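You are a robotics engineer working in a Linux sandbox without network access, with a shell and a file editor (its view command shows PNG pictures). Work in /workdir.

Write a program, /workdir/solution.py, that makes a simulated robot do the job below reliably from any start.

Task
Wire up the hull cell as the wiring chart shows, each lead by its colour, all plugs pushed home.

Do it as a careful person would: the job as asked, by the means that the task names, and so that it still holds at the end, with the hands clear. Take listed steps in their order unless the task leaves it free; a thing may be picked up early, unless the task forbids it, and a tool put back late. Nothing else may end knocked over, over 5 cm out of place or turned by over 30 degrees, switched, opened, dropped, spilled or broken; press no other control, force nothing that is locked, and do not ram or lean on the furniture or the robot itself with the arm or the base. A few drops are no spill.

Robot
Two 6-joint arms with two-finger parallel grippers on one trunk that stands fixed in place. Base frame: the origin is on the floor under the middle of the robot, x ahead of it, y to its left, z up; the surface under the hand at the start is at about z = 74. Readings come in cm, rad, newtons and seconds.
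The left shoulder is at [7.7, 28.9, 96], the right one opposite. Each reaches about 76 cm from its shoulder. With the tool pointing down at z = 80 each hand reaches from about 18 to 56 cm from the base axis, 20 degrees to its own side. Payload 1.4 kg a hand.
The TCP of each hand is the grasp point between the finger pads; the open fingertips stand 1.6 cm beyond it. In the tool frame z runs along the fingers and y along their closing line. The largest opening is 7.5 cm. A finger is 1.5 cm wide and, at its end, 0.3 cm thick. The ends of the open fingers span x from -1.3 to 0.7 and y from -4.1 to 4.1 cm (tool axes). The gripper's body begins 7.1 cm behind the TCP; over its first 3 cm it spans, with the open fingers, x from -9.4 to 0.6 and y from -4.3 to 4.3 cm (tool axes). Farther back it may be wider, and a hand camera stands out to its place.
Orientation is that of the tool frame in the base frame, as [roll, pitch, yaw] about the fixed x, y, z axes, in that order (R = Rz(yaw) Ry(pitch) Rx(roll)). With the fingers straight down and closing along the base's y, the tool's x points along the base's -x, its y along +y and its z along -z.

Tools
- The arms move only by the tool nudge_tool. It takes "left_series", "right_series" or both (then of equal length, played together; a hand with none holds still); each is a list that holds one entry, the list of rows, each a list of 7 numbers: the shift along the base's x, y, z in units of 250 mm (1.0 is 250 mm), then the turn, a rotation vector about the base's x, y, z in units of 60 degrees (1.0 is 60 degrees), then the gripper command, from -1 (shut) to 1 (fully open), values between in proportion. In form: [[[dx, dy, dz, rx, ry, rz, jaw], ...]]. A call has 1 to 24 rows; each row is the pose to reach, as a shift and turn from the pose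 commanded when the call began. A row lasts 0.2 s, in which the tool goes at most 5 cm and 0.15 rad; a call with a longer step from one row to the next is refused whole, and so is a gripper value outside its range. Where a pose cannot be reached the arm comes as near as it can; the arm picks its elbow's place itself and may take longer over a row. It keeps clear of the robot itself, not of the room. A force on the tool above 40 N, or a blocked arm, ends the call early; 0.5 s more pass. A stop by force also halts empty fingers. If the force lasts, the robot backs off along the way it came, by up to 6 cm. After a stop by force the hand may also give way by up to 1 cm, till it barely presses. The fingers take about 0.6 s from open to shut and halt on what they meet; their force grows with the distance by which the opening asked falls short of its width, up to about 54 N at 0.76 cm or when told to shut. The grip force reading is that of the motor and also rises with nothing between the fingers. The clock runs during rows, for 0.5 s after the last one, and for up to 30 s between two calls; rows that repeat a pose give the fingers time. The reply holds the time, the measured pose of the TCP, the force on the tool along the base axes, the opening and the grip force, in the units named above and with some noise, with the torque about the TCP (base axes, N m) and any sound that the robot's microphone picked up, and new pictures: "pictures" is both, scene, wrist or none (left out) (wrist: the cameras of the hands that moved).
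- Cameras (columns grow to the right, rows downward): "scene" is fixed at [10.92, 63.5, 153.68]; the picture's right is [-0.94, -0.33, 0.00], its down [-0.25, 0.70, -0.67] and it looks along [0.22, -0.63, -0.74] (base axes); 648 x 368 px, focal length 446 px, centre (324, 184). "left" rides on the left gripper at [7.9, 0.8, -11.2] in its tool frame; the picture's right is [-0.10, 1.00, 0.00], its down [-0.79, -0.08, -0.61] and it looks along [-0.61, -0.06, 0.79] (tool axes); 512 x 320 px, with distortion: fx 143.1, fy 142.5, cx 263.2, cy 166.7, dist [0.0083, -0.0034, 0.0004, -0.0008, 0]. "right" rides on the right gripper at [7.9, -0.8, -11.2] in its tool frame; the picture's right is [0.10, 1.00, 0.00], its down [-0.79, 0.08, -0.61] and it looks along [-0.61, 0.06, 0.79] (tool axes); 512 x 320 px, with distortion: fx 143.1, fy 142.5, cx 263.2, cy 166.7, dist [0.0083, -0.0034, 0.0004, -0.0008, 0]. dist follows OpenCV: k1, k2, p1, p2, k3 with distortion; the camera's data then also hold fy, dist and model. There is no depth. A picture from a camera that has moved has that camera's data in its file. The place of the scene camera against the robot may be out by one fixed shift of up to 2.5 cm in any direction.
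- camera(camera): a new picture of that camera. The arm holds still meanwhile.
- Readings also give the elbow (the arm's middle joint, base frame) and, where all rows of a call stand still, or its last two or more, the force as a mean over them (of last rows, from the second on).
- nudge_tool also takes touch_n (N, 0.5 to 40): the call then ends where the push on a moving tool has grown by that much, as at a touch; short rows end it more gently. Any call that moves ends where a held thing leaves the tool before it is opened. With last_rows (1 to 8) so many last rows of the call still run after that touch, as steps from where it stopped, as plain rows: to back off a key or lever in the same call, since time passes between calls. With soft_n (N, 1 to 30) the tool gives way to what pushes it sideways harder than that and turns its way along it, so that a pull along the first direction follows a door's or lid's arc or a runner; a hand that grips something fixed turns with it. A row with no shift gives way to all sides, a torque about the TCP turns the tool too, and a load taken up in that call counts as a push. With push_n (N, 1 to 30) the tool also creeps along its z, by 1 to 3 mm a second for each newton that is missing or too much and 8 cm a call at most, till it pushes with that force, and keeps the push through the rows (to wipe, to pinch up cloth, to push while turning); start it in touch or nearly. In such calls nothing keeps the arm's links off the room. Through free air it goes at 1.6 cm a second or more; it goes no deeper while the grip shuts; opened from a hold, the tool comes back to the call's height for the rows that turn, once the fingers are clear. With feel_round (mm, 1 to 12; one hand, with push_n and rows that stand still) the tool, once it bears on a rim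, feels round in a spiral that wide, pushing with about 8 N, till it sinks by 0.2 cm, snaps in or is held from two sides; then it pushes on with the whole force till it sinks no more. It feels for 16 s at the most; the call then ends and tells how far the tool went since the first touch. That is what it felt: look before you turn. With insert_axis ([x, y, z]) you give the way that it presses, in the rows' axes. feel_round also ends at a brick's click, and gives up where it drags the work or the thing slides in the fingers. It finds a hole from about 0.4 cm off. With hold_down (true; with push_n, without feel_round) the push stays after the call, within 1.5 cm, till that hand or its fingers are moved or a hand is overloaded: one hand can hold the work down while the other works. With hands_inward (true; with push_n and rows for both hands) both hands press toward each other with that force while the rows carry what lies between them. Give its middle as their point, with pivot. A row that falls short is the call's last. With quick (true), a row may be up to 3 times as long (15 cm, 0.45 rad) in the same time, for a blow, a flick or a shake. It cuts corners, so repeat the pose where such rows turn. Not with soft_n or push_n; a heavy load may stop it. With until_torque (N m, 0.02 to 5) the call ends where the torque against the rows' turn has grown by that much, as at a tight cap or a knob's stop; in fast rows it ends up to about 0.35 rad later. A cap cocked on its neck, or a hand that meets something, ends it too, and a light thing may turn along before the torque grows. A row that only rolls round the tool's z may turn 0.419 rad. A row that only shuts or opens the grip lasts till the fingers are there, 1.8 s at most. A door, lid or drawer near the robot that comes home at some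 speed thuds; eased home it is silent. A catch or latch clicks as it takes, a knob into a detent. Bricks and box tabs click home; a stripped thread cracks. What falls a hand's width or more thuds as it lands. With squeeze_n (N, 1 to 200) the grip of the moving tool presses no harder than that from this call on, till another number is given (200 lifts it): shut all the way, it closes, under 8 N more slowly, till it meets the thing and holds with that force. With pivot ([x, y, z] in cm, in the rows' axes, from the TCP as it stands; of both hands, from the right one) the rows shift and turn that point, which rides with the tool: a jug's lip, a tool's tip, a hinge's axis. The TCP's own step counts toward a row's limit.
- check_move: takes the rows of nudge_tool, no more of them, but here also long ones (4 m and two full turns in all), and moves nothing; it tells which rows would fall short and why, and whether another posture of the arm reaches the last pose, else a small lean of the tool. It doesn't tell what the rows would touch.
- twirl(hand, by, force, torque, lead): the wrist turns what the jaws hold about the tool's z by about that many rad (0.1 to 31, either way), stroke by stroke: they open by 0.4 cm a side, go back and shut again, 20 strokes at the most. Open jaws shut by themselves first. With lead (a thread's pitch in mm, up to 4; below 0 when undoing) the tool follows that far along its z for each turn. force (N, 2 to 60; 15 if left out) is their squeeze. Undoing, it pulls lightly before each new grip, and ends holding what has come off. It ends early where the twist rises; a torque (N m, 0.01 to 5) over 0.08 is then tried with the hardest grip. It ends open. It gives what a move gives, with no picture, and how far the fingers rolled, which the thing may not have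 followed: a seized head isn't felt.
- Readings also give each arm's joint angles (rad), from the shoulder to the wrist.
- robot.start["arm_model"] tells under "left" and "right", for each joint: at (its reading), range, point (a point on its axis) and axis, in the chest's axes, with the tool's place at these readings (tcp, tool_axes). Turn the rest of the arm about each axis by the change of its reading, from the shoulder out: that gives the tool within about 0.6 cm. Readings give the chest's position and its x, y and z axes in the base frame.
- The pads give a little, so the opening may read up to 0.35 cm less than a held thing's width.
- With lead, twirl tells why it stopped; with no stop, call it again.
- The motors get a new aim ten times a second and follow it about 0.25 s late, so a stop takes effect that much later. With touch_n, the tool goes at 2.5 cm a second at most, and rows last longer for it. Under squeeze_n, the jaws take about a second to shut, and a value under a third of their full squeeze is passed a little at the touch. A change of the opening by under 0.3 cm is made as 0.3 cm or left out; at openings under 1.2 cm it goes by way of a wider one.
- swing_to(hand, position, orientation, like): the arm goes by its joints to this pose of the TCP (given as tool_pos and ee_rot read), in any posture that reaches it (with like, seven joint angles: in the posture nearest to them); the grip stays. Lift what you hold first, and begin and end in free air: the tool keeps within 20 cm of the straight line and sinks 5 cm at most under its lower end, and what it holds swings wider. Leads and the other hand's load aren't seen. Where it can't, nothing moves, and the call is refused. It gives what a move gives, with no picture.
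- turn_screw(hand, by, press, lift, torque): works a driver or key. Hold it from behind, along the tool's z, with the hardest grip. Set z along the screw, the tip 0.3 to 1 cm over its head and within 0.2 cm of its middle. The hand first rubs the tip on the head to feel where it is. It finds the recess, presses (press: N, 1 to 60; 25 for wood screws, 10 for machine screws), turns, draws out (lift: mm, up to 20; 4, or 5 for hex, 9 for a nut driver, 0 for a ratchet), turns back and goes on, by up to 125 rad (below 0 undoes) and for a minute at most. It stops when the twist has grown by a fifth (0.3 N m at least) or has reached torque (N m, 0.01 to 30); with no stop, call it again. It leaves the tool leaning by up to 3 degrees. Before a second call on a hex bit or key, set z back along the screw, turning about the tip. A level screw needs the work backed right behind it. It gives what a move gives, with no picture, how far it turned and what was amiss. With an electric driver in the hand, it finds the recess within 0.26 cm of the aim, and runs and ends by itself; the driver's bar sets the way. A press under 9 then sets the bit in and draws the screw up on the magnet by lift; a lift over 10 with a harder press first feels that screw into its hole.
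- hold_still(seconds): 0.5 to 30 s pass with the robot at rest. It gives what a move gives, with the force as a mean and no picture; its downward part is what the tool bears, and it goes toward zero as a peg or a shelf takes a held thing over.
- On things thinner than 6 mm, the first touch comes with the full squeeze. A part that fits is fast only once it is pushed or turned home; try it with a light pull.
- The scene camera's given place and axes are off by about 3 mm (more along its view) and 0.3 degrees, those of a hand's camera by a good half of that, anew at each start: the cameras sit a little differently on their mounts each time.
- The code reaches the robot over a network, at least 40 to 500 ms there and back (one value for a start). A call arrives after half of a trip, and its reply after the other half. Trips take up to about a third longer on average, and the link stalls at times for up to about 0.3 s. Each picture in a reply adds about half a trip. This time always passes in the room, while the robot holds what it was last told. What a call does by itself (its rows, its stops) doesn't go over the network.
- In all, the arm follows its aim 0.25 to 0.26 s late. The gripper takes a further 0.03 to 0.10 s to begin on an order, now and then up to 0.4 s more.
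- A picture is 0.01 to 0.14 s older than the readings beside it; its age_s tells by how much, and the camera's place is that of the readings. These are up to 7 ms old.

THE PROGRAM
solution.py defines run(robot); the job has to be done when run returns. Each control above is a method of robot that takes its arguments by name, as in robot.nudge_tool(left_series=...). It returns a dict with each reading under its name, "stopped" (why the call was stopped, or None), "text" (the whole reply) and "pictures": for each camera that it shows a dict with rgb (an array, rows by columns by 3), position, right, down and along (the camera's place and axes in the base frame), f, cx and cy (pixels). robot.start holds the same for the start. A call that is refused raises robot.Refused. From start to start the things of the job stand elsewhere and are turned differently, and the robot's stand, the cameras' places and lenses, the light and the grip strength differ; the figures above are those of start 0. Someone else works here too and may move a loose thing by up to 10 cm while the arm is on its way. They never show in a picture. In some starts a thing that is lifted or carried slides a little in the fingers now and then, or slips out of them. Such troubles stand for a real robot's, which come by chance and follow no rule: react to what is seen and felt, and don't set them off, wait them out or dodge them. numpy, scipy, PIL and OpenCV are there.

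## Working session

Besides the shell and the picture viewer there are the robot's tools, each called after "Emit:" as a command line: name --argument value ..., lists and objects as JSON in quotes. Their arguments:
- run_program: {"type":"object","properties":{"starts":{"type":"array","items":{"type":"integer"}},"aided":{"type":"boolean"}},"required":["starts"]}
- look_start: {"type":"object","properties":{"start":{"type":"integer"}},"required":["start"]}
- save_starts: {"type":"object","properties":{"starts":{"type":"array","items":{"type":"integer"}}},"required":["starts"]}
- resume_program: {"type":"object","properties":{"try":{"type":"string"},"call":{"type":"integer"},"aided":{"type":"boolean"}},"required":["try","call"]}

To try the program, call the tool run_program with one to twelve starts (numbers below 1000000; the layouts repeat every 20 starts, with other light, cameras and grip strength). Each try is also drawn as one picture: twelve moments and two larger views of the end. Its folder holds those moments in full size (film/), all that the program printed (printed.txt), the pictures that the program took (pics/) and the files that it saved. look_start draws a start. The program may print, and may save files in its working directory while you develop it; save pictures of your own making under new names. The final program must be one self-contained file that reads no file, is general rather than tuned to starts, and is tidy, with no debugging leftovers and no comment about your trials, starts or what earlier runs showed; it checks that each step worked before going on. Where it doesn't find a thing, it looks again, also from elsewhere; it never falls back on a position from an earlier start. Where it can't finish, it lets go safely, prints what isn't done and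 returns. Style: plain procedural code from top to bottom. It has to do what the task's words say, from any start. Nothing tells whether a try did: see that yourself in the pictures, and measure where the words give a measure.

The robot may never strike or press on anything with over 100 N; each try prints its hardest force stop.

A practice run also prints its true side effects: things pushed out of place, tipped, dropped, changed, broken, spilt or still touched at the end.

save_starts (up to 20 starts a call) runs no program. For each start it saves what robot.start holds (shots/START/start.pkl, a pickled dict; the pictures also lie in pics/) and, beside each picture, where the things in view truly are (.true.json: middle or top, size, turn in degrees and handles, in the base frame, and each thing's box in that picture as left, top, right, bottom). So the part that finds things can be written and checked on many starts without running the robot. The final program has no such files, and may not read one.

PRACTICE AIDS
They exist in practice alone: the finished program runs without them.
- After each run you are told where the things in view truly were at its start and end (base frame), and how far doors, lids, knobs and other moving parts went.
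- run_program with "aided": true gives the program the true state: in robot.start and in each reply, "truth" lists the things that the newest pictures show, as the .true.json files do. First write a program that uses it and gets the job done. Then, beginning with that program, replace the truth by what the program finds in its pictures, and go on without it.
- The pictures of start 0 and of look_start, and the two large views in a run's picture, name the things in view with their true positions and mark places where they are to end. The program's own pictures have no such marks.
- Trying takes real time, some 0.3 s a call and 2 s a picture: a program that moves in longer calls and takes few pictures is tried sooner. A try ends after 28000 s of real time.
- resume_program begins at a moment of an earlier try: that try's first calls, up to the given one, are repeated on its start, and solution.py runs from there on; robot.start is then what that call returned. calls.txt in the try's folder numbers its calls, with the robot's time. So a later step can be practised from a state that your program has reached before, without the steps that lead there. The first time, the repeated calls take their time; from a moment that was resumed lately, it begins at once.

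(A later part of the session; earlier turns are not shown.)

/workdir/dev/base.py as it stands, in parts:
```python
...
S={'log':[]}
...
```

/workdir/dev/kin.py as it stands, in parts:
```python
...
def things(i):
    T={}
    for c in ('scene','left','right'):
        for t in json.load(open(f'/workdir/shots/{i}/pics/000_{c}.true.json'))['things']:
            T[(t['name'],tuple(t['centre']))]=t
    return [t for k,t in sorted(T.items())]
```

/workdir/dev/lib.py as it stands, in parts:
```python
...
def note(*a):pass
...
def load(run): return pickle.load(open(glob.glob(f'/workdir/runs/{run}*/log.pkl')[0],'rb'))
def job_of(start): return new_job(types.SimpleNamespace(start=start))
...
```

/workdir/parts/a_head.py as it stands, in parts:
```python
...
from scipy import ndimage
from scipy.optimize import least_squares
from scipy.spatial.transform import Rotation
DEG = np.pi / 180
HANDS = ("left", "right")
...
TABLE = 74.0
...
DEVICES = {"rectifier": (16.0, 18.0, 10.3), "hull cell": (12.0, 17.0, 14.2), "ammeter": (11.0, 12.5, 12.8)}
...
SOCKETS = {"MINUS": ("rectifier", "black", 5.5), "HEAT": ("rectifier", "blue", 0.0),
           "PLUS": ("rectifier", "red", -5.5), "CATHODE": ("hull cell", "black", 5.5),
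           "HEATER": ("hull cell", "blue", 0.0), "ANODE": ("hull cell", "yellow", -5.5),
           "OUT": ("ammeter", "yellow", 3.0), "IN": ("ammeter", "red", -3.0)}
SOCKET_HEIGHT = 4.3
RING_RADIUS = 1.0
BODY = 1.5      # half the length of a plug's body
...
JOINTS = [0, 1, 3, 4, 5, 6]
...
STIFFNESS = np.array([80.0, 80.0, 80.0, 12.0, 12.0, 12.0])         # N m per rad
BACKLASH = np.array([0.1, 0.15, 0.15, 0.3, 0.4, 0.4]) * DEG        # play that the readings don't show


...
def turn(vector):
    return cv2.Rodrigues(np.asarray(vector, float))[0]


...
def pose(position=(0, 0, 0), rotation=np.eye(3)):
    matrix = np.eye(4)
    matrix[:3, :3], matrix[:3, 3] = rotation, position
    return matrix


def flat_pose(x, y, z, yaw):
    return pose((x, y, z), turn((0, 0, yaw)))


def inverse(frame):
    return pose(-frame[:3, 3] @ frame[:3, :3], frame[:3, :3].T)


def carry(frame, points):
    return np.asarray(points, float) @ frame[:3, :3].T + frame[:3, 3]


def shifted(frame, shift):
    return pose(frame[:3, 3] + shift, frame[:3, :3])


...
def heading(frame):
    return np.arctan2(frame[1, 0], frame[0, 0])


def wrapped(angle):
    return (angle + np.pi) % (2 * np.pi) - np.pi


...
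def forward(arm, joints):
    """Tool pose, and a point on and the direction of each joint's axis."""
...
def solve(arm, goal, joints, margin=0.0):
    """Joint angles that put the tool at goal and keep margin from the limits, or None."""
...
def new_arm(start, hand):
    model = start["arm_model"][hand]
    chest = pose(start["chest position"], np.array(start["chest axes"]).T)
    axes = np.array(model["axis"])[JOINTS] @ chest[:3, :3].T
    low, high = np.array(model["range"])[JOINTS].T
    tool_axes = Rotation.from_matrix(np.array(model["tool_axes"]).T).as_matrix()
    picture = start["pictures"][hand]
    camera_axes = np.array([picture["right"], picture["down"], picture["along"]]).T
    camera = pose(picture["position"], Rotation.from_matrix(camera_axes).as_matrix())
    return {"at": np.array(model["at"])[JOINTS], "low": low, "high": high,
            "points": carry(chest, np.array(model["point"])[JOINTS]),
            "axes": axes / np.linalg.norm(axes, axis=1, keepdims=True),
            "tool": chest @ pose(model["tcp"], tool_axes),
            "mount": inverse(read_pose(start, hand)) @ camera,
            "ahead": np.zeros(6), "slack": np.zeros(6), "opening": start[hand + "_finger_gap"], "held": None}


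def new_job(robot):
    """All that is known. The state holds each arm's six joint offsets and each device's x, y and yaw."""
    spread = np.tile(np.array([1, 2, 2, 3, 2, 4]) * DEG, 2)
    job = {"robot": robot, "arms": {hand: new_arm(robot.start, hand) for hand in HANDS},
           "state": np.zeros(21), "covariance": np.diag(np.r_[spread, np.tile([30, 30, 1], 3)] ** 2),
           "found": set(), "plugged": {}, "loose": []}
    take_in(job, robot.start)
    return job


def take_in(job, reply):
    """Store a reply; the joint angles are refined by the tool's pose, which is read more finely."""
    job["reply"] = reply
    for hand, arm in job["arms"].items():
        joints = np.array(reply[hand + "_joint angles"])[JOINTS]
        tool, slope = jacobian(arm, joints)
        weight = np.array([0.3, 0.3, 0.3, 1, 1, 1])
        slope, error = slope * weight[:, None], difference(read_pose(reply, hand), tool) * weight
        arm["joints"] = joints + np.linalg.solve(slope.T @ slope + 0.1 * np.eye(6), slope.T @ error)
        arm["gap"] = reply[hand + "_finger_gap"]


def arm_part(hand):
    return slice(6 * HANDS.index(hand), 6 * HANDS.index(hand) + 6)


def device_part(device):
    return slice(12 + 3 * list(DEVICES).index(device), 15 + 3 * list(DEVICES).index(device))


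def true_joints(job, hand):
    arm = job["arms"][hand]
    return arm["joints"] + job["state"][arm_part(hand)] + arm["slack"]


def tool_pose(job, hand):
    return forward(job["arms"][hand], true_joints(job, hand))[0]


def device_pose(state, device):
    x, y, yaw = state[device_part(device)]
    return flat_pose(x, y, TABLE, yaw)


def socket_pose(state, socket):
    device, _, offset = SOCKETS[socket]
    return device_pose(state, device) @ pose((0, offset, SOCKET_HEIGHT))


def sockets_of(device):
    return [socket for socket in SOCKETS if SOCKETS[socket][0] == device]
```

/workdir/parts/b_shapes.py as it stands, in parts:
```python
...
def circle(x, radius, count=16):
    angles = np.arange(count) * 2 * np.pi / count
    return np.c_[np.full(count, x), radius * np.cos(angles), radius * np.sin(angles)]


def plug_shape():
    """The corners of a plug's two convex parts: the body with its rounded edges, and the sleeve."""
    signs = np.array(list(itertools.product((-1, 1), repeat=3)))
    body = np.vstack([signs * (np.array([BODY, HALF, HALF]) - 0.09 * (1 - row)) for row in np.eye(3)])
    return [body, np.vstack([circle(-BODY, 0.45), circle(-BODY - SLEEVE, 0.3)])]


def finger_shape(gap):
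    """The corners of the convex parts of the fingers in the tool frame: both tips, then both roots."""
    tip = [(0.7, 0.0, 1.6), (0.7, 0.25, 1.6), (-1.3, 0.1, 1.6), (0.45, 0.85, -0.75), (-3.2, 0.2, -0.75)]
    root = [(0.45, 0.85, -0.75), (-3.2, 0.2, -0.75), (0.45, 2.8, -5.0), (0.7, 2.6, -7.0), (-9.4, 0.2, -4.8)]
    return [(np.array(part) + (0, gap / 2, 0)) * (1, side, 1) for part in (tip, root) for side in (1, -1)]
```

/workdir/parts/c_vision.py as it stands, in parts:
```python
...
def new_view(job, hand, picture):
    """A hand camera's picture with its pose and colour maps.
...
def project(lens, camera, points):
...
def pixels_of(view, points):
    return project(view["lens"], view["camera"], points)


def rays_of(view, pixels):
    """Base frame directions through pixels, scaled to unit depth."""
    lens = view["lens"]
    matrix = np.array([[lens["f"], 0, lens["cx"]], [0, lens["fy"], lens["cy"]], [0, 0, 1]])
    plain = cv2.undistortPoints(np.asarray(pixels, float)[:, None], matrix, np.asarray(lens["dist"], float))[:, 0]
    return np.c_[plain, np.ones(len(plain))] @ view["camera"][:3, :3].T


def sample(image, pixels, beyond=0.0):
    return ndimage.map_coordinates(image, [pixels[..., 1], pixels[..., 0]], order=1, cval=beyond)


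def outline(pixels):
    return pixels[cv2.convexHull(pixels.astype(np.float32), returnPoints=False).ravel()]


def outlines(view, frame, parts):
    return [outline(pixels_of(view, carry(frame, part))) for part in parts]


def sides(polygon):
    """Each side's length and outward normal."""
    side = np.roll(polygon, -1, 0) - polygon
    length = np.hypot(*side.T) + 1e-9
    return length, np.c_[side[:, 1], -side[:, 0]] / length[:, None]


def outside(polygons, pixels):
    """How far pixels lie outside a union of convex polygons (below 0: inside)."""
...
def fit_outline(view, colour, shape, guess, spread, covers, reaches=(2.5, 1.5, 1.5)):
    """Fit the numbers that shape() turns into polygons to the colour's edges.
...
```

View /workdir/tmp/a.png

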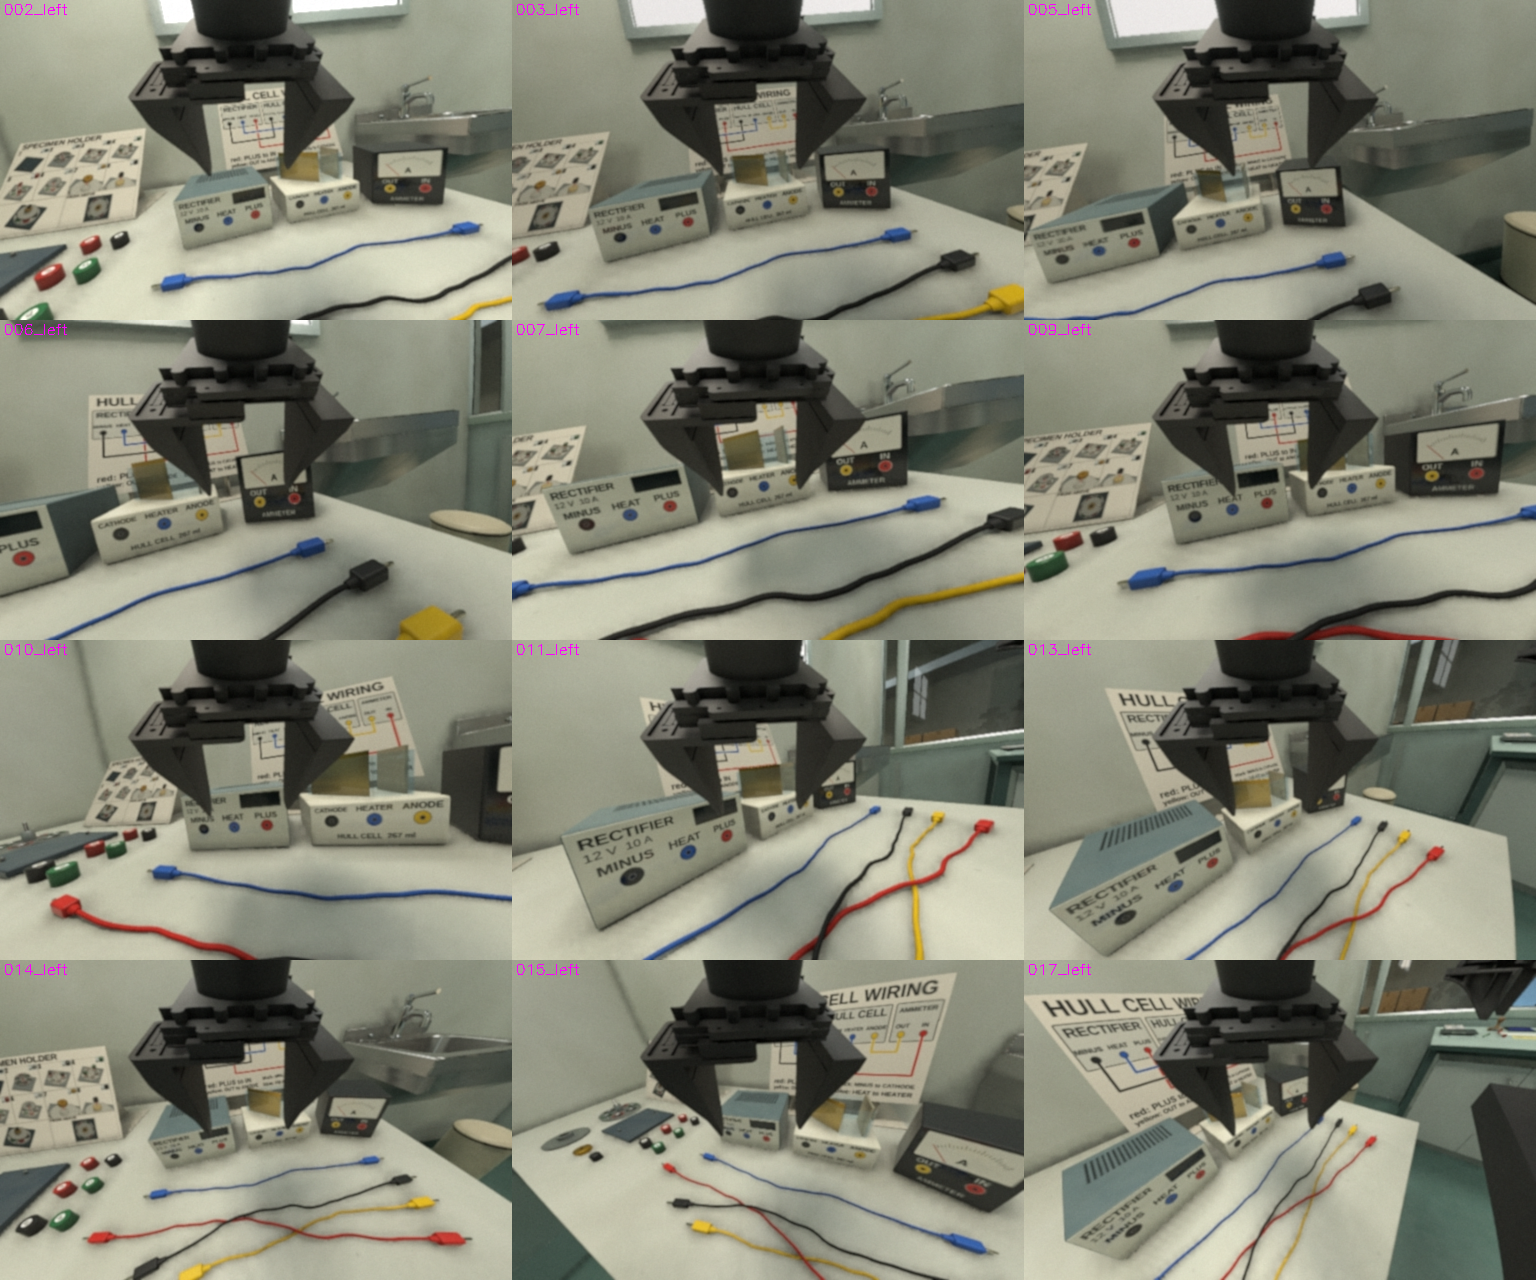

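```bash
cd /workdir; cat > parts/d_devices.py <<'EOF'
# ---------------------------------------------------------------- finding the sockets

def hand_covers(view):
    """The parts of a picture that the camera's own gripper hides."""
    rail = np.array(list(itertools.product((-9.4, 1.5), (-4.6, 4.6), (-7.0, -10.0))))
    return outlines(view, view["tool"], finger_shape(view["gap"]) + [rail])


def plug_covers(view, frames):
    return [polygon for frame in frames for polygon in outlines(view, frame, plug_shape())]


def ring_match(view, colour, inner, outer):
    """How much more of the colour there is at the inner pixels than at the outer ones."""
    return sample(view["tone"][colour], inner).mean(-1) - sample(view["tone"][colour], outer).mean(-1)


def search_device(view, device):
    """The pose in which the device's panel best matches the picture, or None."""
    rings = [SOCKETS[socket][1:] for socket in sockets_of(device)]
    seeds = []
    for colour, offset in rings:
        if colour != "black":
            smooth = cv2.GaussianBlur(view["tone"][colour], (0, 0), 3)
            rows, columns = np.nonzero((smooth > 0.3) & (smooth >= ndimage.maximum_filter(smooth, 5)))
            if len(rows):
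                rays = rays_of(view, np.c_[columns, rows])
                spots = (view["camera"][:3, 3] + rays[:, None] * np.geomspace(8, 55, 50)[:, None]).reshape(-1, 3)
                spots = spots[(np.abs(spots[:, 2] - TABLE - SOCKET_HEIGHT) < 4) & (np.abs(spots[:, 0] - 50) < 20)]
                for yaw in np.arange(-48, 49, 8) * DEG:
                    middle = spots - offset * np.array([-np.sin(yaw), np.cos(yaw), 0])
                    seeds.append(np.c_[middle, np.full(len(spots), yaw)])
    if not sum(map(len, seeds)):
        return None

    def score(guesses):
        left = np.c_[-np.sin(guesses[:, 3]), np.cos(guesses[:, 3]), np.zeros(len(guesses))]

        def pixels(spots):
            return pixels_of(view, guesses[:, None, :3] + left[:, None] * spots[:, 1:2] + spots * (0, 0, 1))

        matches = [ring_match(view, colour, pixels(circle(0, 0.65, 8) + (0, offset, 0)),
                              pixels(circle(0, 1.5, 8) + (0, offset, 0))) for colour, offset in rings]
        panel = np.array([(0, offset + side, -1.5) for _, offset in rings for side in (-2.2, 2.2)])
        dark = sample(view["tone"]["black"], pixels(panel), 0.5).mean(-1)
        return (np.min(matches, axis=0) + np.mean(matches, axis=0)) / 2 - (1 - dark if device == "ammeter" else dark) / 2

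    guesses = np.vstack(seeds)
    scatter = np.random.default_rng(0).normal(size=(1, 100, 4)) * (0.25, 0.25, 0.15, 3 * DEG)
    for keep in (20, 5, 2):
        best = guesses[np.argsort(-score(guesses))[:keep]]
        guesses = np.vstack([best, (best[:, None] + scatter).reshape(-1, 4)])
    scores = score(guesses)
    note("search", device, scores.max())
    x, y, z, yaw = guesses[scores.argmax()]
    return flat_pose(x, y, z - SOCKET_HEIGHT, yaw) if scores.max() > 0.55 else None


def measure_ring(view, socket, frame, covers, reach):
    """The pixel of a socket's middle, expected at frame, with its covariance; or None."""
    colour, eye = SOCKETS[socket][1], carry(inverse(frame), view["camera"][:3, 3])
    if -eye[0] < 0.45 * np.linalg.norm(eye) or (frame[:3, 3] - view["camera"][:3, 3]) @ view["camera"][:3, 2] < 4:
        return None
    middle = pixels_of(view, frame[:3, 3])
    edge, inner, outer = (pixels_of(view, carry(frame, circle(0, radius, 24))) for radius in (RING_RADIUS, 0.65, 1.45))
    size = np.array(view["bright"].shape[::-1])
    if (outer < 0).any() or (outer >= size).any():
        return None
    inner, outer = (points[outside(covers, points) > 1.5] for points in (inner, outer))
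    if min(len(inner), len(outer)) < 11:
        return None
    shifts = np.array(list(itertools.product(range(-reach, reach + 1), repeat=2)), float)
    match = ring_match(view, colour, inner + shifts[:, None], outer + shifts[:, None])
    if match.max() < 0.5:
        return None
    shift = shifts[match > match.max() - 0.05].mean(0)
    fit = fit_outline(view, colour, lambda n: [outline(middle + n[:2] + n[2] * (edge - middle))],
                      np.r_[shift, 1], (2, 2, 0.03), covers)
    if fit is None or abs(fit[0][2] - 1) > 0.2 or fit[2] < max(8, 0.35 * sides(outline(edge))[0].sum()):
        return None
    return middle + fit[0][:2], fit[1][:2, :2] + 0.2 ** 2 * np.eye(2)


def absorb(job, view, rings):
    """Correct the joint offsets, the joints' play and the devices' poses by measured ring pixels."""
    hand = view["hand"]
    arm = job["arms"][hand]
    prior, covariance = np.r_[job["state"], np.zeros(6)], block_diag(job["covariance"], np.diag(BACKLASH ** 2))

    def predict(state):
        camera = forward(arm, arm["joints"] + state[arm_part(hand)] + state[-6:])[0] @ arm["mount"]
        return project(view["lens"], camera, np.array([socket_pose(state, name)[:3, 3] for name in rings])).ravel()

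    while rings:
        seen = np.concatenate([pixel for pixel, _ in rings.values()])
        noise = block_diag(*[spread for _, spread in rings.values()])
        state = prior
        for _ in range(4):
            expected = predict(state)
            slope = np.array([predict(state + 1e-4 * row) - expected for row in np.eye(len(state))]).T / 1e-4
            surprise = seen - expected + slope @ (state - prior)
            weight = np.linalg.inv(slope @ covariance @ slope.T + noise)
            state = prior + covariance @ slope.T @ weight @ surprise
        misfit = (np.abs(weight @ surprise) / np.sqrt(np.diag(weight))).reshape(-1, 2).max(1)
        note("absorb", hand, dict(zip(rings, misfit.round(1).tolist())))
        if misfit.max() < 4.5:
            job["state"], arm["slack"] = state[:-6], state[-6:]
            job["covariance"] = (covariance - covariance @ slope.T @ weight @ slope @ covariance)[:-6, :-6]
            view["tool"] = tool_pose(job, hand)
            view["camera"] = view["tool"] @ arm["mount"]
            break
        del rings[list(rings)[misfit.argmax()]]
    return list(rings)


def place_device(job, device, frame):
    """Take frame as the device's rough pose and forget what was known of it."""
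    part = device_part(device)
    job["state"][part] = frame[0, 3], frame[1, 3], heading(frame)
    job["covariance"][part, :] = job["covariance"][:, part] = 0
    job["covariance"][part, part] = np.diag([10.0, 10.0, 0.5]) ** 2
    job["found"].add(device)


def sight_sockets(job, view, search=()):
    """Measure the free sockets in view and learn from them; the devices named in search may be anywhere."""
    held = job["arms"][view["hand"]]["held"]
    plugs = [seated_pose(job, socket) for socket in job["plugged"]] + ([view["tool"] @ held["grip"]] if held else [])
    covers = hand_covers(view) + plug_covers(view, plugs)
    rings = {}
    for device in DEVICES:
        frame = search_device(view, device) if device in search else None
        if frame is not None and device not in job["found"]:
            place_device(job, device, frame)
        if device in job["found"]:
            frame = device_pose(job["state"], device) if frame is None else frame
            for socket in sockets_of(device):
                spot = frame @ pose((0, SOCKETS[socket][2], SOCKET_HEIGHT))
                ring = None if socket in job["plugged"] else measure_ring(view, socket, spot, covers, 6)
                if ring is not None:
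                    rings[socket] = ring
    return absorb(job, view, rings)


def seated_pose(job, socket):
    return socket_pose(job["state"], socket) @ pose((-BODY, 0, 0))


EOF
sed -i 's/^from scipy.optimize import least_squares/from scipy.linalg import block_diag\nfrom scipy.optimize import least_squares/' parts/a_head.py
cat >> dev/lib.py <<'EOF'
from kin import things
FACE={'rectifier':8,'hull cell':6,'ammeter':5.5}
def true_device(t):
    a=np.radians(t['yaw']+90);return np.array([t['centre'][0]-FACE[t['name']]*np.cos(a),t['centre'][1]-FACE[t['name']]*np.sin(a),wrapped(a)])
def true_plugs(T):
    out=[]
    for t in T:
        if 'plug' in t['name']:
            c=t['name'].split()[0];ld=[l for l in T if l['name']==c+' lead']
            if not ld:continue
            e=min(np.array(ld[0]['corners']),key=lambda e:np.linalg.norm(e-t['centre']));d=np.array(t['centre'])-e;d/=np.linalg.norm(d)
            out.append((c,np.array(t['centre'])-.25*d,d))
    return out
EOF
cat > dev/t8.py <<'EOF'
import lib,time
from lib import *
for st in (0,1,4,7):
    L=load(f'004_start{st}');job=job_of(L[0][1]);T={t['name']:t for t in things(st)}
    for t,r in L[1:]:
        if not r.get('pictures'):continue
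        h=t;take_in(job,r);v=new_view(job,h,r['pictures'][h]);N=[];lib.note=lambda *a:N.append(a);t0=time.time()
        s=sight_sockets(job,v,DEVICES)
        if st==int(sys.argv[1]):print(h[0],'%.2f'%(time.time()-t0),[round(float(n[2]),2) for n in N if n[0]=='search'],[list(n[2].values()) for n in N if n[0]=='absorb'],job['arms'][h]['slack']/DEG)
    print(st,job['state'][:12]/DEG,[(job['state'][device_part(d)]-true_device(T[d]))*[1,1,1/DEG] for d in DEVICES])
EOF
cd dev; python t8.py 1
```

```text
0 [-0.3   0.09 -0.31  0.28  0.96  2.55  0.23  0.23 -0.54  1.38 -0.36 -4.48] [array([-0.08,  0.19,  0.58]), array([0.01, 0.18, 0.54]), array([0.07, 0.1 , 0.51])]
l 0.12 [0.65, 0.45, 0.62] [[0.9, 0.9, 0.9, 0.7, 0.7]] [-0.    0.    0.    0.01  0.04 -0.03]
l 0.15 [0.79, 0.6, 0.69] [[0.4, 0.2, 0.1, 0.3, 0.4, 0.2, 0.2, 0.2]] [-0.    0.    0.02  0.07  0.08 -0.1 ]
l 0.14 [0.8, 0.58, 0.67] [[0.4, 0.4, 0.1, 0.4, 0.2, 0.4, 0.4, 0.3]] [ 0.02  0.03  0.02  0.08 -0.02 -0.12]
l 0.25 [0.31, 0.81, 0.78] [[1.5, 0.6, 0.5, 0.3, 0.3, 0.7]] [ 0.12 -0.   -0.03  0.04 -0.09 -0.16]
l 0.15 [0.87, 0.62, 0.83] [[0.7, 0.5, 0.4, 0.1, 0.4, 0.3, 0.4]] [ 0.04  0.01 -0.01 -0.01 -0.16 -0.13]
l 0.16 [0.84, 0.73, 0.92] [[0.2, 0.2, 0.2, 0.2, 0.2, 0.5, 0.4, 0.2]] [ 0.03 -0.01 -0.05 -0.1  -0.23 -0.01]
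l 0.16 [0.77, 0.94, 0.16] [[0.0, 0.5, 0.8, 0.7, 0.3, 1.2]] [-0.07 -0.16  0.03  0.06  0.18  0.28]
l 0.15 [0.94, 0.33, 0.59] [[0.5, 1.4, 0.2, 0.6, 0.8, 0.9]] [ 0.14  0.11 -0.11 -0.19 -0.16  0.08]
l 0.11 [0.74, 0.29, -0.07] [[0.2, 0.4, 0.7, 0.4]] [-0.02 -0.01 -0.01 -0.08  0.03  0.18]
l 0.11 [0.16, 0.16, 0.53] [[0.2, 0.7, 0.6]] [-0.03 -0.03 -0.    0.04  0.13  0.15]
l 0.11 [0.18, 0.42, 0.75] [[0.3, 0.9, 0.5, 0.6]] [-0.04 -0.09  0.    0.21  0.05  0.22]
l 0.10 [0.56, 0.25, -0.26] [[0.2, 0.1, 0.2]] [ 0.03  0.02 -0.01 -0.09 -0.33 -0.09]
l 0.10 [0.25, 0.58, 0.54] [[0.2, 0.6, 1.0]] [ 0.    0.1   0.03 -0.07 -0.08 -0.01]
l 0.12 [0.19, 0.28, 0.69] [[0.5, 0.3, 0.4, 1.1]] [-0.01  0.22  0.03 -0.02 -0.01 -0.1 ]
l 0.10 [0.18, 0.18, 0.98] [[1.9, 2.0]] [ 0.12  0.15  0.04  0.05 -0.55 -0.25]
l 0.10 [0.27, 0.54, -0.09] [[1.9, 0.3, 2.6]] [ 0.15  0.11 -0.08 -0.04 -0.29  0.03]
l 0.09 [0.19, 0.15, -0.05] [[0.4, 0.0]] [ 0.01 -0.02 -0.04 -0.16  0.02 -0.12]
l 0.08 [0.25, 0.16, 0.05] [[0.8]] [ 0.02 -0.04 -0.05 -0.11 -0.21 -0.02]
l 0.08 [0.17, 0.17, -0.03] [[1.6]] [ 0.04 -0.07 -0.06 -0.1  -0.56 -0.03]
r 0.15 [0.74, 0.78, 0.7] [[0.5, 0.9, 0.3, 0.4, 1.0, 0.6, 0.2, 1.5]] [ 0.02 -0.01 -0.   -0.    0.01  0.03]
r 0.15 [0.85, 0.79, 0.77] [[0.6, 0.5, 0.2, 0.5, 0.6, 0.4, 0.7, 1.7]] [-0.    0.08  0.04  0.01 -0.06  0.12]
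r 0.15 [0.83, 0.77, 0.8] [[0.8, 0.3, 0.4, 0.2, 0.4, 0.7, 0.6, 0.0]] [-0.01  0.12  0.03 -0.07  0.01 -0.03]
r 0.19 [0.89, 0.98, 0.2] [[0.4, 0.1, 0.5, 0.1, 0.5, 0.1, 0.8]] [ 0.09  0.01 -0.    0.1  -0.04 -0.06]
r 0.20 [0.9, 0.88, 0.91] [[0.2, 0.2, 0.2, 0.4, 0.4, 0.4, 0.3, 0.4]] [ 0.05 -0.08 -0.01  0.06 -0.04 -0.11]
r 0.16 [0.91, 0.86, 0.75] [[0.8, 0.5, 0.2, 0.4, 0.7, 0.2, 0.0, 0.9]] [ 0.05 -0.16 -0.04 -0.08 -0.24 -0.03]
r 0.15 [0.33, 0.95, 0.77] [[0.1, 0.4, 0.2, 0.6, 0.4]] [-0.02 -0.08 -0.05 -0.12  0.14  0.15]
r 0.16 [0.26, 0.63, 0.79] [[19.6, 8.7, 5.5, 4.0, 0.4, 4.5], [0.4, 0.4, 0.6, 0.4, 0.9]] [ 0.01 -0.12  0.01  0.06 -0.32 -0.12]
r 0.13 [0.27, 0.61, 0.82] [[0.5, 0.7, 0.1, 0.1, 0.7, 0.1]] [-0.05 -0.13 -0.01  0.19  0.05  0.21]
r 0.10 [0.25, 0.17, 0.52] [[0.3, 0.3, 0.2]] [-0.01 -0.01 -0.02 -0.06  0.03  0.21]
r 0.12 [0.78, 0.29, -0.08] [[0.4, 0.3, 0.7, 0.3, 0.4]] [ 0.   -0.01 -0.03 -0.11  0.08  0.23]
r 0.09 [0.25, 0.18, 0.69] [[1.3, 0.7, 0.3]] [ 0.   -0.08 -0.01  0.15 -0.04  0.01]
r 0.11 [0.31, 0.91, -0.06] [[0.2, 0.3, 0.2, 0.5, 0.5]] [-0.01 -0.01  0.05  0.27  0.14  0.09]
r 0.13 [0.74, 0.27, 0.08] [[0.9, 0.3, 0.2, 0.8, 0.3]] [-0.05 -0.01  0.11  0.32  0.37 -0.03]
r 0.12 [0.97, 0.33, 0.14] [[0.9, 0.2, 1.1]] [-0.02  0.02  0.1   0.31  0.21 -0.14]
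r 0.11 [0.32, 0.97, -0.03] [[0.7, 1.0, 0.2, 1.1]] [-0.04 -0.08  0.03  0.04  0.06 -0.26]
r 0.09 [0.27, 0.16, -0.03] [[0.7]] [ 0.   -0.05 -0.05 -0.13 -0.18  0.05]
r 0.08 [0.26, 0.18, -0.02] [[1.0]] [ 0.   -0.04 -0.05 -0.09 -0.29  0.14]
r 0.06 [0.2, 0.17, -0.1] [] [ 0.   -0.04 -0.05 -0.09 -0.29  0.14]
1 [-2.58  0.19  0.02  1.64  1.35 -2.58  2.38  0.13 -0.36 -4.12 -0.42  1.89] [array([-0.16,  2.45,  2.57]), array([0.76, 2.53, 2.8 ]), array([1.51, 2.45, 3.16])]
4 [-0.47  0.06 -0.63 -0.52  2.62 -0.69  2.15 -0.54 -0.35 -3.66  2.16 -2.41] [array([0.74, 0.93, 1.21]), array([1.08, 0.83, 1.32]), array([1.41, 0.83, 1.5 ])]
7 [ 0.92  0.01 -0.12  0.25  1.93 -2.54 -0.53  0.3  -0.33  1.48 -0.54 -2.99] [array([-0.16, -0.16, -0.43]), array([-0.33, -0.23, -0.47]), array([-0.47, -0.2 , -0.94])]
```

```bash
cd /workdir; python - <<'EOF'
s=open('parts/d_devices.py').read()
a=s.index('def absorb');b=s.index('def place_device')
s=s[:a]+'''def absorb(job, sightings, prior, covariance):
    """Correct the joint offsets and the devices' poses by the ring pixels measured in some pictures.

    Each picture has its own play in the joints. Rings that don't agree with the rest are struck out.
    """
    prior = np.r_[prior, np.zeros(6 * len(sightings))]
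    covariance = block_diag(covariance, np.diag(np.tile(BACKLASH, len(sightings)) ** 2))
    state = np.r_[job["state"], prior[21:]]

    def predict(state):
        pixels = []
        for (hand, joints, lens, rings), slack in zip(sightings, state[21:].reshape(-1, 6)):
            arm = job["arms"][hand]
            camera = forward(arm, joints + state[arm_part(hand)] + slack)[0] @ arm["mount"]
            pixels += [project(lens, camera, socket_pose(state, socket)[:3, 3]) for socket in rings]
        return np.concatenate(pixels)

    while entries := [(rings, socket) for *_, rings in sightings for socket in rings]:
        seen = np.concatenate([rings[socket][0] for rings, socket in entries])
        noise = block_diag(*[rings[socket][1] for rings, socket in entries])
        for _ in range(3):
            expected = predict(state)
            slope = np.array([predict(state + 1e-4 * row) - expected for row in np.eye(len(state))]).T / 1e-4
            surprise = seen - expected + slope @ (state - prior)
            weight = np.linalg.inv(slope @ covariance @ slope.T + noise)
            state = prior + covariance @ slope.T @ weight @ surprise
        misfit = (np.abs(weight @ surprise) / np.sqrt(np.diag(weight))).reshape(-1, 2).max(1)
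        note("absorb", [e[1] for e in entries], misfit.round(1))
        if misfit.max() < 4.5:
            job["state"], job["arms"][sightings[-1][0]]["slack"] = state[:21], state[-6:]
            job["covariance"] = (covariance - covariance @ slope.T @ weight @ slope @ covariance)[:21, :21]
            return
        rings, socket = entries[misfit.argmax()]
        del rings[socket]


'''+s[b:]
s=s.replace('''    return absorb(job, view, rings)
''','''    arm = job["arms"][view["hand"]]
    sighting = (view["hand"], arm["joints"], view["lens"], rings)
    absorb(job, [sighting], job["state"], job["covariance"])
    view["tool"] = tool_pose(job, view["hand"])
    view["camera"] = view["tool"] @ arm["mount"]
    return sighting
''')
open('parts/d_devices.py','w').write(s)
EOF
cat > dev/t8.py <<'EOF'
import lib,time
from lib import *
for st in (0,1,4,7):
    L=load(f'004_start{st}');job=job_of(L[0][1]);T={t['name']:t for t in things(st)};P0=job['covariance'].copy();S=[];k=0
    for t,r in L[1:]:
        if not r.get('pictures'):continue
        k+=1
        if (k-1)%19 not in eval(sys.argv[1]):continue
        h=t;take_in(job,r);v=new_view(job,h,r['pictures'][h]);N=[];lib.note=lambda *a:N.append(a);t0=time.time()
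        S.append(sight_sockets(job,v,DEVICES))
    rep=lambda:print(st,job['state'][:12]/DEG,np.array([(job['state'][device_part(d)]-true_device(T[d]))*[1,1,1/DEG] for d in DEVICES]).ravel())
    rep();t0=time.time();absorb(job,S,np.r_[np.zeros(12),job['state'][12:]],P0);rep();print(time.time()-t0,np.sqrt(np.diag(job['covariance']))[:12]/DEG,np.sqrt(np.diag(job['covariance']))[12:15])
EOF
cd dev; python t8.py "(0,2,4,6,7,10,13)"
```

```text
0 [-0.64  0.02 -0.17  0.06  1.1   2.4   0.42  0.68 -0.52  0.61  0.07 -4.64] [-0.    0.34  0.79  0.16  0.35  0.92  0.27  0.27  0.65]
0 [-0.64  0.04 -0.19  0.07  1.1   2.4   0.41  0.69 -0.54  0.62  0.06 -4.65] [0.   0.34 0.8  0.16 0.35 0.92 0.27 0.27 0.65]
1.0979855060577393 [0.27 0.3  0.34 0.33 0.23 0.26 0.23 0.32 0.4  0.33 0.24 0.3 ] [0.15 0.22 0.01]
1 [-2.56  0.53 -0.42  1.62  1.46 -2.73  2.1   0.1  -0.26 -4.26 -0.4   1.81] [0.06 2.25 2.39 0.91 2.31 2.74 1.6  2.22 2.95]
1 [-2.57  0.52 -0.43  1.66  1.47 -2.68  2.17  0.12 -0.26 -4.31 -0.4   1.8 ] [-0.    2.29  2.45  0.88  2.36  2.8   1.59  2.28  2.99]
1.1080005168914795 [0.28 0.39 0.53 0.38 0.24 0.3  0.3  0.35 0.44 0.38 0.23 0.26] [0.22 0.29 0.01]
4 [-0.59  0.78 -1.46 -0.54  2.61 -1.16  1.66 -0.26 -0.58 -3.84  2.25 -2.67] [1.21 0.69 1.07 1.46 0.59 1.08 1.73 0.56 1.27]
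4 [-0.61  0.74 -1.43 -0.52  2.61 -1.15  1.7  -0.24 -0.58 -3.85  2.26 -2.66] [1.19 0.72 1.09 1.44 0.62 1.11 1.72 0.6  1.29]
1.2089729309082031 [0.29 0.37 0.49 0.36 0.23 0.28 0.28 0.37 0.5  0.39 0.23 0.29] [0.22 0.31 0.01]
7 [ 0.53  0.17 -0.41  0.41  1.85 -2.74 -0.5   0.69 -0.51  1.   -0.27 -3.22] [ 0.02  0.02 -0.34 -0.08 -0.06 -0.27 -0.19 -0.05 -0.67]
7 [ 0.52  0.17 -0.42  0.44  1.84 -2.74 -0.49  0.7  -0.51  1.   -0.27 -3.21] [ 0.02  0.02 -0.34 -0.09 -0.06 -0.27 -0.19 -0.05 -0.67]
1.159839153289795 [0.33 0.39 0.52 0.41 0.24 0.29 0.33 0.39 0.54 0.44 0.25 0.3 ] [0.22 0.33 0.01]
```

```bash
cd /workdir/dev; cat > t9.py <<'EOF'
import lib,time
from lib import *
for st in (0,1,4,7):
    L=load(f'004_start{st}');job=job_of(L[0][1]);T={t['name']:t for t in things(st)};S=[];prev={h:job['arms'][h]['joints'] for h in HANDS};sg={h:np.zeros(6) for h in HANDS}
    for t,r in L[1:]:
        take_in(job,r)
        for h in HANDS:
            d=job['arms'][h]['joints']-prev[h];sg[h]=np.clip(sg[h]+d/0.02,-1,1);prev[h]=job['arms'][h]['joints']
        if not r.get('pictures'):continue
        h=t;v=new_view(job,h,r['pictures'][h]);S.append((sight_sockets(job,v,DEVICES),sg[h].copy()))
    dev=np.concatenate([true_device(T[d]) for d in DEVICES])
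    for h in HANDS:
        arm=job['arms'][h];SS=[(s,g) for s,g in S if s[0]==h and s[3]];qm=np.mean([s[1] for s,g in SS],0)
        def res(x,m):
            state=np.r_[np.zeros(12),dev+x[:9]*np.tile([.04,.04,.005],3)];out=[x[:9]*.3,x[15:21]/.05*.3,x[21:27]/.01*.3,x[27:30]/.2*.3,x[30:33]/.003*.3]
            for (hh,q,lens,rings),g in SS:
                cam=forward(arm,q+x[9:15]+m[0]*x[15:21]*(q-qm)+m[1]*x[21:27]*g)[0]@arm['mount']@pose(x[27:30]*m[2],turn(x[30:33]*m[2]))
                out+=[project(lens,cam,socket_pose(state,k)[:3,3])-rings[k][0] for k in rings]
            return np.concatenate(out)
        for m in ((0,0,0),(0,0,1),(1,0,1),(0,1,1),(1,1,1)):
            R=least_squares(res,np.zeros(33),args=(m,),method='lm');x=R.x
            print(st,h[0],m,'rms %.2f'%np.sqrt((R.fun[27:]**2).mean()),x[9:15]/DEG,*([x[15:21]*100] if m[0] else []),*([x[21:27]/DEG] if m[1] else []),*([x[27:30]] if m[2] else []))
EOF
python t9.py
```

```text
0 l (0, 0, 0) rms 1.02 [ 0.14  0.18 -0.91  1.04  1.25  3.32]
0 l (0, 0, 1) rms 0.59 [-0.32  0.85 -0.55  0.61  0.79  3.12] [-0.19  0.75  0.19]
0 l (1, 0, 1) rms 0.48 [-0.24  0.29 -0.16  0.47  0.98  3.  ] [-0.37  0.57 -0.33 -0.33  0.07  0.1 ] [-0.26  0.49  0.3 ]
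0 l (0, 1, 1) rms 0.29 [-0.23  0.98 -0.99  0.88  0.85  2.96] [-0.19  0.07  0.01 -0.09 -0.06 -0.06] [0.1  0.58 0.17]
0 l (1, 1, 1) rms 0.20 [-0.22  0.73 -0.51  0.45  0.95  2.95] [-0.03  0.37 -0.18 -0.01  0.26 -0.43] [-0.18  0.02  0.01 -0.05 -0.06  0.02] [0.01 0.6  0.18]
0 r (0, 0, 0) rms 1.64 [-0.21 -0.41  0.23  1.34 -0.82 -3.98]
0 r (0, 0, 1) rms 0.59 [-0.93  1.04 -0.75  1.46 -0.75 -4.53] [ 0.57  0.6  -0.51]
0 r (1, 0, 1) rms 0.51 [-0.7   0.41 -0.5   1.6  -0.61 -4.37] [-0.92  0.71  0.   -0.44 -0.82 -0.12] [ 0.65  0.42 -0.21]
0 r (0, 1, 1) rms 0.25 [-0.83  1.24 -0.98  1.44 -0.64 -4.64] [-0.17  0.   -0.01 -0.02 -0.03 -0.07] [ 0.35  0.52 -0.59]
0 r (1, 1, 1) rms 0.20 [-0.76  1.02 -0.73  1.26 -0.65 -4.5 ] [-0.39  0.13 -0.09 -0.25 -0.38 -0.71] [-0.17  0.    0.   -0.01 -0.02 -0.01] [ 0.4   0.59 -0.43]
1 l (0, 0, 0) rms 1.05 [ 0.31  0.17  0.09  1.25  2.1  -2.18]
1 l (0, 0, 1) rms 0.80 [-0.37  0.53 -0.19  1.61  1.46 -2.57] [-0.35  0.35  0.25]
1 l (1, 0, 1) rms 0.66 [-0.07 -0.27  0.1   1.98  1.52 -2.18] [-1.62  0.49 -0.39 -1.34 -2.16 -0.88] [-0.41  0.14  0.91]
1 l (0, 1, 1) rms 0.49 [-0.24  0.9  -0.64  1.73  1.57 -2.65] [-0.18 -0.05 -0.03 -0.01 -0.03 -0.14] [-0.04  0.37  0.21]
1 l (1, 1, 1) rms 0.37 [-0.14  0.35 -0.44  1.99  1.3  -2.28] [-0.82 -0.24 -0.6  -1.4  -1.63 -1.43] [-0.16 -0.01  0.   -0.02  0.03 -0.06] [-0.1   0.36  0.7 ]
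1 r (0, 0, 0) rms 1.16 [ 0.3  -1.18  1.29 -3.92 -0.8   2.76]
1 r (0, 0, 1) rms 0.91 [ 0.44 -0.49  1.37 -4.29 -1.24  3.07] [-0.01  0.64 -0.2 ]
1 r (1, 0, 1) rms 0.52 [ 0.37 -2.76  3.42 -4.72 -0.78  2.38] [ 1.43  2.29 -0.74 -0.49  0.39  0.85] [ 0.23 -0.01 -0.19]
1 r (0, 1, 1) rms 0.78 [ 0.56 -0.47  1.01 -3.93 -1.11  3.  ] [-0.11  0.07  0.02 -0.01 -0.03  0.1 ] [-0.21  0.49 -0.19]
1 r (1, 1, 1) rms 0.34 [ 0.48 -2.14  2.8  -4.59 -0.78  2.43] [ 1.74  1.56 -1.06 -0.59  1.06  0.6 ] [-0.15 -0.03  0.01  0.03 -0.09 -0.03] [-0.05  0.09 -0.35]
4 l (0, 0, 0) rms 0.91 [ 0.54 -0.78 -0.02  0.07  2.11 -0.67]
4 l (0, 0, 1) rms 0.58 [ 0.37  0.11  0.   -0.24  1.77 -0.69] [-0.09  0.64 -0.15]
4 l (1, 0, 1) rms 0.50 [ 0.48 -0.68  0.32  0.05  1.83 -0.65] [-0.48  1.05  0.05 -0.47 -0.81  0.06] [-0.16  0.33  0.14]
4 l (0, 1, 1) rms 0.26 [ 0.56  0.3  -0.4  -0.07  1.94 -0.7 ] [-0.17 -0.01  0.02  0.01 -0.04 -0.08] [ 0.21  0.48 -0.18]
4 l (1, 1, 1) rms 0.19 [ 0.63 -0.04 -0.02 -0.38  2.07 -0.66] [-0.12  0.52 -0.02 -0.08  0.24 -0.4 ] [-0.17 -0.03  0.02  0.03 -0.04 -0.  ] [ 0.15  0.4  -0.15]
4 r (0, 0, 0) rms 1.08 [ 1.64 -1.6   0.73 -3.11  1.63 -2.  ]
4 r (0, 0, 1) rms 0.79 [ 1.54 -0.83  1.18 -3.84  1.16 -1.92] [ 0.06  0.79 -0.19]
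4 r (1, 0, 1) rms 0.52 [ 1.55 -2.53  2.55 -4.13  1.47 -2.33] [ 0.57  1.74 -0.25 -0.35  0.61  0.82] [ 0.35  0.15 -0.19]
4 r (0, 1, 1) rms 0.59 [ 1.69 -0.66  0.65 -3.42  1.23 -1.89] [-0.16  0.02  0.03 -0.03 -0.07 -0.03] [-0.21  0.63 -0.22]
4 r (1, 1, 1) rms 0.28 [ 1.63 -1.79  2.06 -4.3   1.55 -2.33] [ 0.98  0.93 -0.49 -0.16  1.42  0.47] [-0.15 -0.04  0.04  0.06 -0.08 -0.  ] [ 0.04  0.32 -0.44]
7 l (0, 0, 0) rms 0.75 [ 0.63 -0.17 -0.01  0.33  2.   -2.41]
7 l (0, 0, 1) rms 0.65 [ 0.36  0.22  0.06  0.2   1.63 -2.47] [-0.15  0.42  0.01]
7 l (1, 0, 1) rms 0.56 [ 0.51 -0.41  0.21  0.55  1.66 -2.29] [-0.99  0.72 -0.11 -0.88 -1.26 -0.44] [-0.19  0.25  0.44]
7 l (0, 1, 1) rms 0.35 [ 0.51  0.6  -0.62  0.58  1.75 -2.54] [-0.2  -0.01  0.01 -0.03 -0.11 -0.11] [ 0.17  0.28 -0.02]
7 l (1, 1, 1) rms 0.30 [ 0.55  0.45 -0.47  0.37  1.72 -2.38] [-0.31  0.22  0.04 -0.25  0.01 -0.84] [-0.19  0.    0.02 -0.02 -0.08 -0.02] [0.14 0.35 0.08]
7 r (0, 0, 0) rms 0.76 [-0.48  0.09 -0.04  1.24 -0.45 -3.09]
7 r (0, 0, 1) rms 0.59 [-1.13  0.73 -0.36  1.33 -0.84 -3.54] [ 0.46  0.43 -0.01]
7 r (1, 0, 1) rms 0.50 [-0.97  0.11 -0.18  1.66 -0.81 -3.28] [-0.75  0.92  0.17 -0.49 -1.13 -0.37] [0.5  0.3  0.35]
7 r (0, 1, 1) rms 0.31 [-0.91  1.08 -1.01  1.75 -0.79 -3.47] [-0.2  -0.02 -0.02 -0.07 -0.13 -0.15] [0.12 0.38 0.02]
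7 r (1, 1, 1) rms 0.26 [-0.87  0.63 -0.71  1.75 -0.87 -3.3 ] [-0.25  0.42  0.01 -0.48 -0.6  -0.68] [-0.18 -0.02 -0.02 -0.07 -0.09 -0.1 ] [0.18 0.38 0.22]
```

```bash
cd /workdir; python - <<'EOF'
s=open('parts/a_head.py').read()
s=s.replace('''BACKLASH = np.array([0.1, 0.15, 0.15, 0.3, 0.4, 0.4]) * DEG        # play that the readings don't show
''','''BACKLASH = np.array([0.18, 0.0, 0.0, 0.03, 0.06, 0.08]) * DEG      # how far each joint trails its reading
SLACK = np.array([0.1, 0.12, 0.15, 0.25, 0.3, 0.3]) * DEG          # what is left unexplained in a posture
''')
s=s.replace('''"ahead": np.zeros(6), "slack": np.zeros(6), "opening"''','''"joints": np.array(start[hand + "_joint angles"])[JOINTS],
            "ahead": np.zeros(6), "lash": np.zeros(6), "slack": np.zeros(6), "opening"''')
s=s.replace('''    """All that is known. The state holds each arm's six joint offsets and each device's x, y and yaw."""
    spread = np.tile(np.array([1, 2, 2, 3, 2, 4]) * DEG, 2)
''','''    """All that is known. The state holds each arm's joint offsets and shift, and each device's x, y and yaw."""
    spread = np.tile(np.r_[np.array([0.7, 1, 1, 3, 2, 4]) * DEG, 0.7, 0.7, 0.6], 2)
''').replace('np.zeros(21)','np.zeros(27)')
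s=s.replace('''        arm["joints"] = joints + np.linalg.solve(slope.T @ slope + 0.1 * np.eye(6), slope.T @ error)
        arm["gap"] = reply[hand + "_finger_gap"]
''','''        joints = joints + np.linalg.solve(slope.T @ slope + 0.1 * np.eye(6), slope.T @ error)
        arm["lash"] = np.clip(arm["lash"] - (joints - arm["joints"]), -BACKLASH, BACKLASH)
        arm["joints"], arm["gap"] = joints, reply[hand + "_finger_gap"]
''')
a=s.index('def arm_part');b=s.index('def device_pose')
s=s[:a]+'''def arm_part(hand):
    return slice(9 * HANDS.index(hand), 9 * HANDS.index(hand) + 9)


def device_part(device):
    return slice(18 + 3 * list(DEVICES).index(device), 21 + 3 * list(DEVICES).index(device))


def true_pose(job, hand, joints, state):
    errors = state[arm_part(hand)]
    return shifted(forward(job["arms"][hand], joints + errors[:6])[0], errors[6:])


def tool_pose(job, hand):
    """Where the tool truly is."""
    arm = job["arms"][hand]
    return true_pose(job, hand, arm["joints"] + arm["lash"] + arm["slack"], job["state"])


'''+s[b:]
open('parts/a_head.py','w').write(s)
s=open('parts/d_devices.py').read()
s=s.replace('np.tile(BACKLASH','np.tile(SLACK').replace('21','27')
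s=s.replace('''            arm = job["arms"][hand]
            camera = forward(arm, joints + state[arm_part(hand)] + slack)[0] @ arm["mount"]
''','''            camera = true_pose(job, hand, joints + slack, state) @ job["arms"][hand]["mount"]
''').replace('(view["hand"], arm["joints"], view','(view["hand"], arm["joints"] + arm["lash"], view')
open('parts/d_devices.py','w').write(s)
s=open('dev/t8.py').read()
s=s.replace('np.zeros(12),job[\'state\'][12:]','np.zeros(18),job[\'state\'][18:]').replace("job['state'][:12]/DEG","job['state'][:18]/np.tile([DEG]*6+[1]*3,2)").replace("        if not r.get('pictures'):continue\n","        take_in(job,r)\n        if not r.get('pictures'):continue\n").replace(";rep();print(time.time()-t0,np.sqrt(np.diag(job['covariance']))[:12]/DEG,np.sqrt(np.diag(job['covariance']))[12:15])",";rep()")
open('dev/t8.py','w').write(s)
EOF
cd dev; python t8.py "(0,2,4,6,7,10,13)"; python t8.py "(0,2,4,6,7)" | sed -n '1~2p'
```

```text
0 [-0.08  0.48 -0.05 -0.03  0.85  2.74  0.19  0.03  0.48  0.22  1.02 -0.3   0.5  -0.24 -4.31 -0.19 -0.05  0.48] [-0.16  0.05  0.34 -0.14  0.06  0.53 -0.13 -0.    0.41]
0 [-0.05  0.49 -0.07 -0.02  0.85  2.74  0.2   0.04  0.47  0.17  1.01 -0.32  0.52 -0.25 -4.32 -0.2  -0.04  0.47] [-0.14  0.03  0.31 -0.14  0.04  0.49 -0.13 -0.02  0.37]
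1 [-0.75  0.24  0.05  1.75  1.15 -2.62  1.03 -0.14  0.17  0.23  0.76 -0.11 -4.58 -0.71  1.9  -1.03  0.11  0.65] [0.36 0.76 0.53 0.57 0.78 0.99 0.71 0.71 1.39]
1 [-0.79  0.24  0.02  1.77  1.15 -2.63  1.01 -0.13  0.16  0.26  0.76 -0.1  -4.58 -0.71  1.9  -1.01  0.13  0.65] [0.35 0.8  0.56 0.58 0.82 1.03 0.73 0.75 1.42]
4 [ 0.08  0.02 -0.17 -0.57  2.25 -1.01  0.5  -0.35  0.34  0.66  0.16  0.23 -4.24  1.69 -2.43 -0.52  0.34  0.96] [ 0.95 -0.01  0.01  0.95 -0.03  0.34  0.91 -0.08  0.49]
4 [ 0.09  0.01 -0.17 -0.57  2.25 -1.01  0.52 -0.35  0.33  0.63  0.14  0.23 -4.23  1.69 -2.43 -0.52  0.35  0.95] [ 0.97 -0.02 -0.01  0.96 -0.04  0.32  0.91 -0.1   0.47]
7 [-0.07  0.16 -0.1   0.33  1.54 -2.84 -0.3  -0.25  0.24 -0.38  0.61  0.07  1.07 -0.79 -3.22  0.31  0.24  0.47] [-0.35  0.25  0.01 -0.32  0.2   0.15 -0.29  0.22 -0.15]
7 [-0.07  0.15 -0.1   0.34  1.54 -2.84 -0.31 -0.25  0.23 -0.39  0.61  0.07  1.08 -0.8  -3.21  0.31  0.25  0.48] [-0.35  0.25  0.   -0.33  0.2   0.14 -0.3   0.21 -0.16]
0 [-0.46  0.21  0.1  -0.2   0.86  2.51  0.22 -0.14  0.36 -0.23  0.77 -0.57  0.54 -0.57 -5.1  -0.23  0.12  0.16] [-0.02  0.13  0.54  0.08  0.15  0.75  0.17  0.09  0.67]
1 [-0.78  0.13  0.38  1.23  1.47 -2.54  1.   -0.15  0.12  0.2   0.55 -0.34 -4.47 -0.83  1.59 -1.01  0.12  0.34] [0.39 0.86 0.8  0.7  0.88 1.18 0.92 0.82 1.47]
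4 [-0.11  0.01 -0.21 -0.69  2.21 -1.18  0.48 -0.44  0.25  0.42  0.18 -0.11 -3.97  1.45 -2.69 -0.5   0.43  0.85] [ 1.08  0.02  0.12  1.1  -0.01  0.43  1.07 -0.06  0.66]
7 [-0.09  0.1   0.08  0.19  1.65 -2.7  -0.3  -0.27  0.26 -0.42  0.44 -0.09  1.21 -0.96 -3.52  0.31  0.26  0.28] [-0.41  0.32  0.19 -0.3   0.28  0.36 -0.19  0.3   0.1 ]
```

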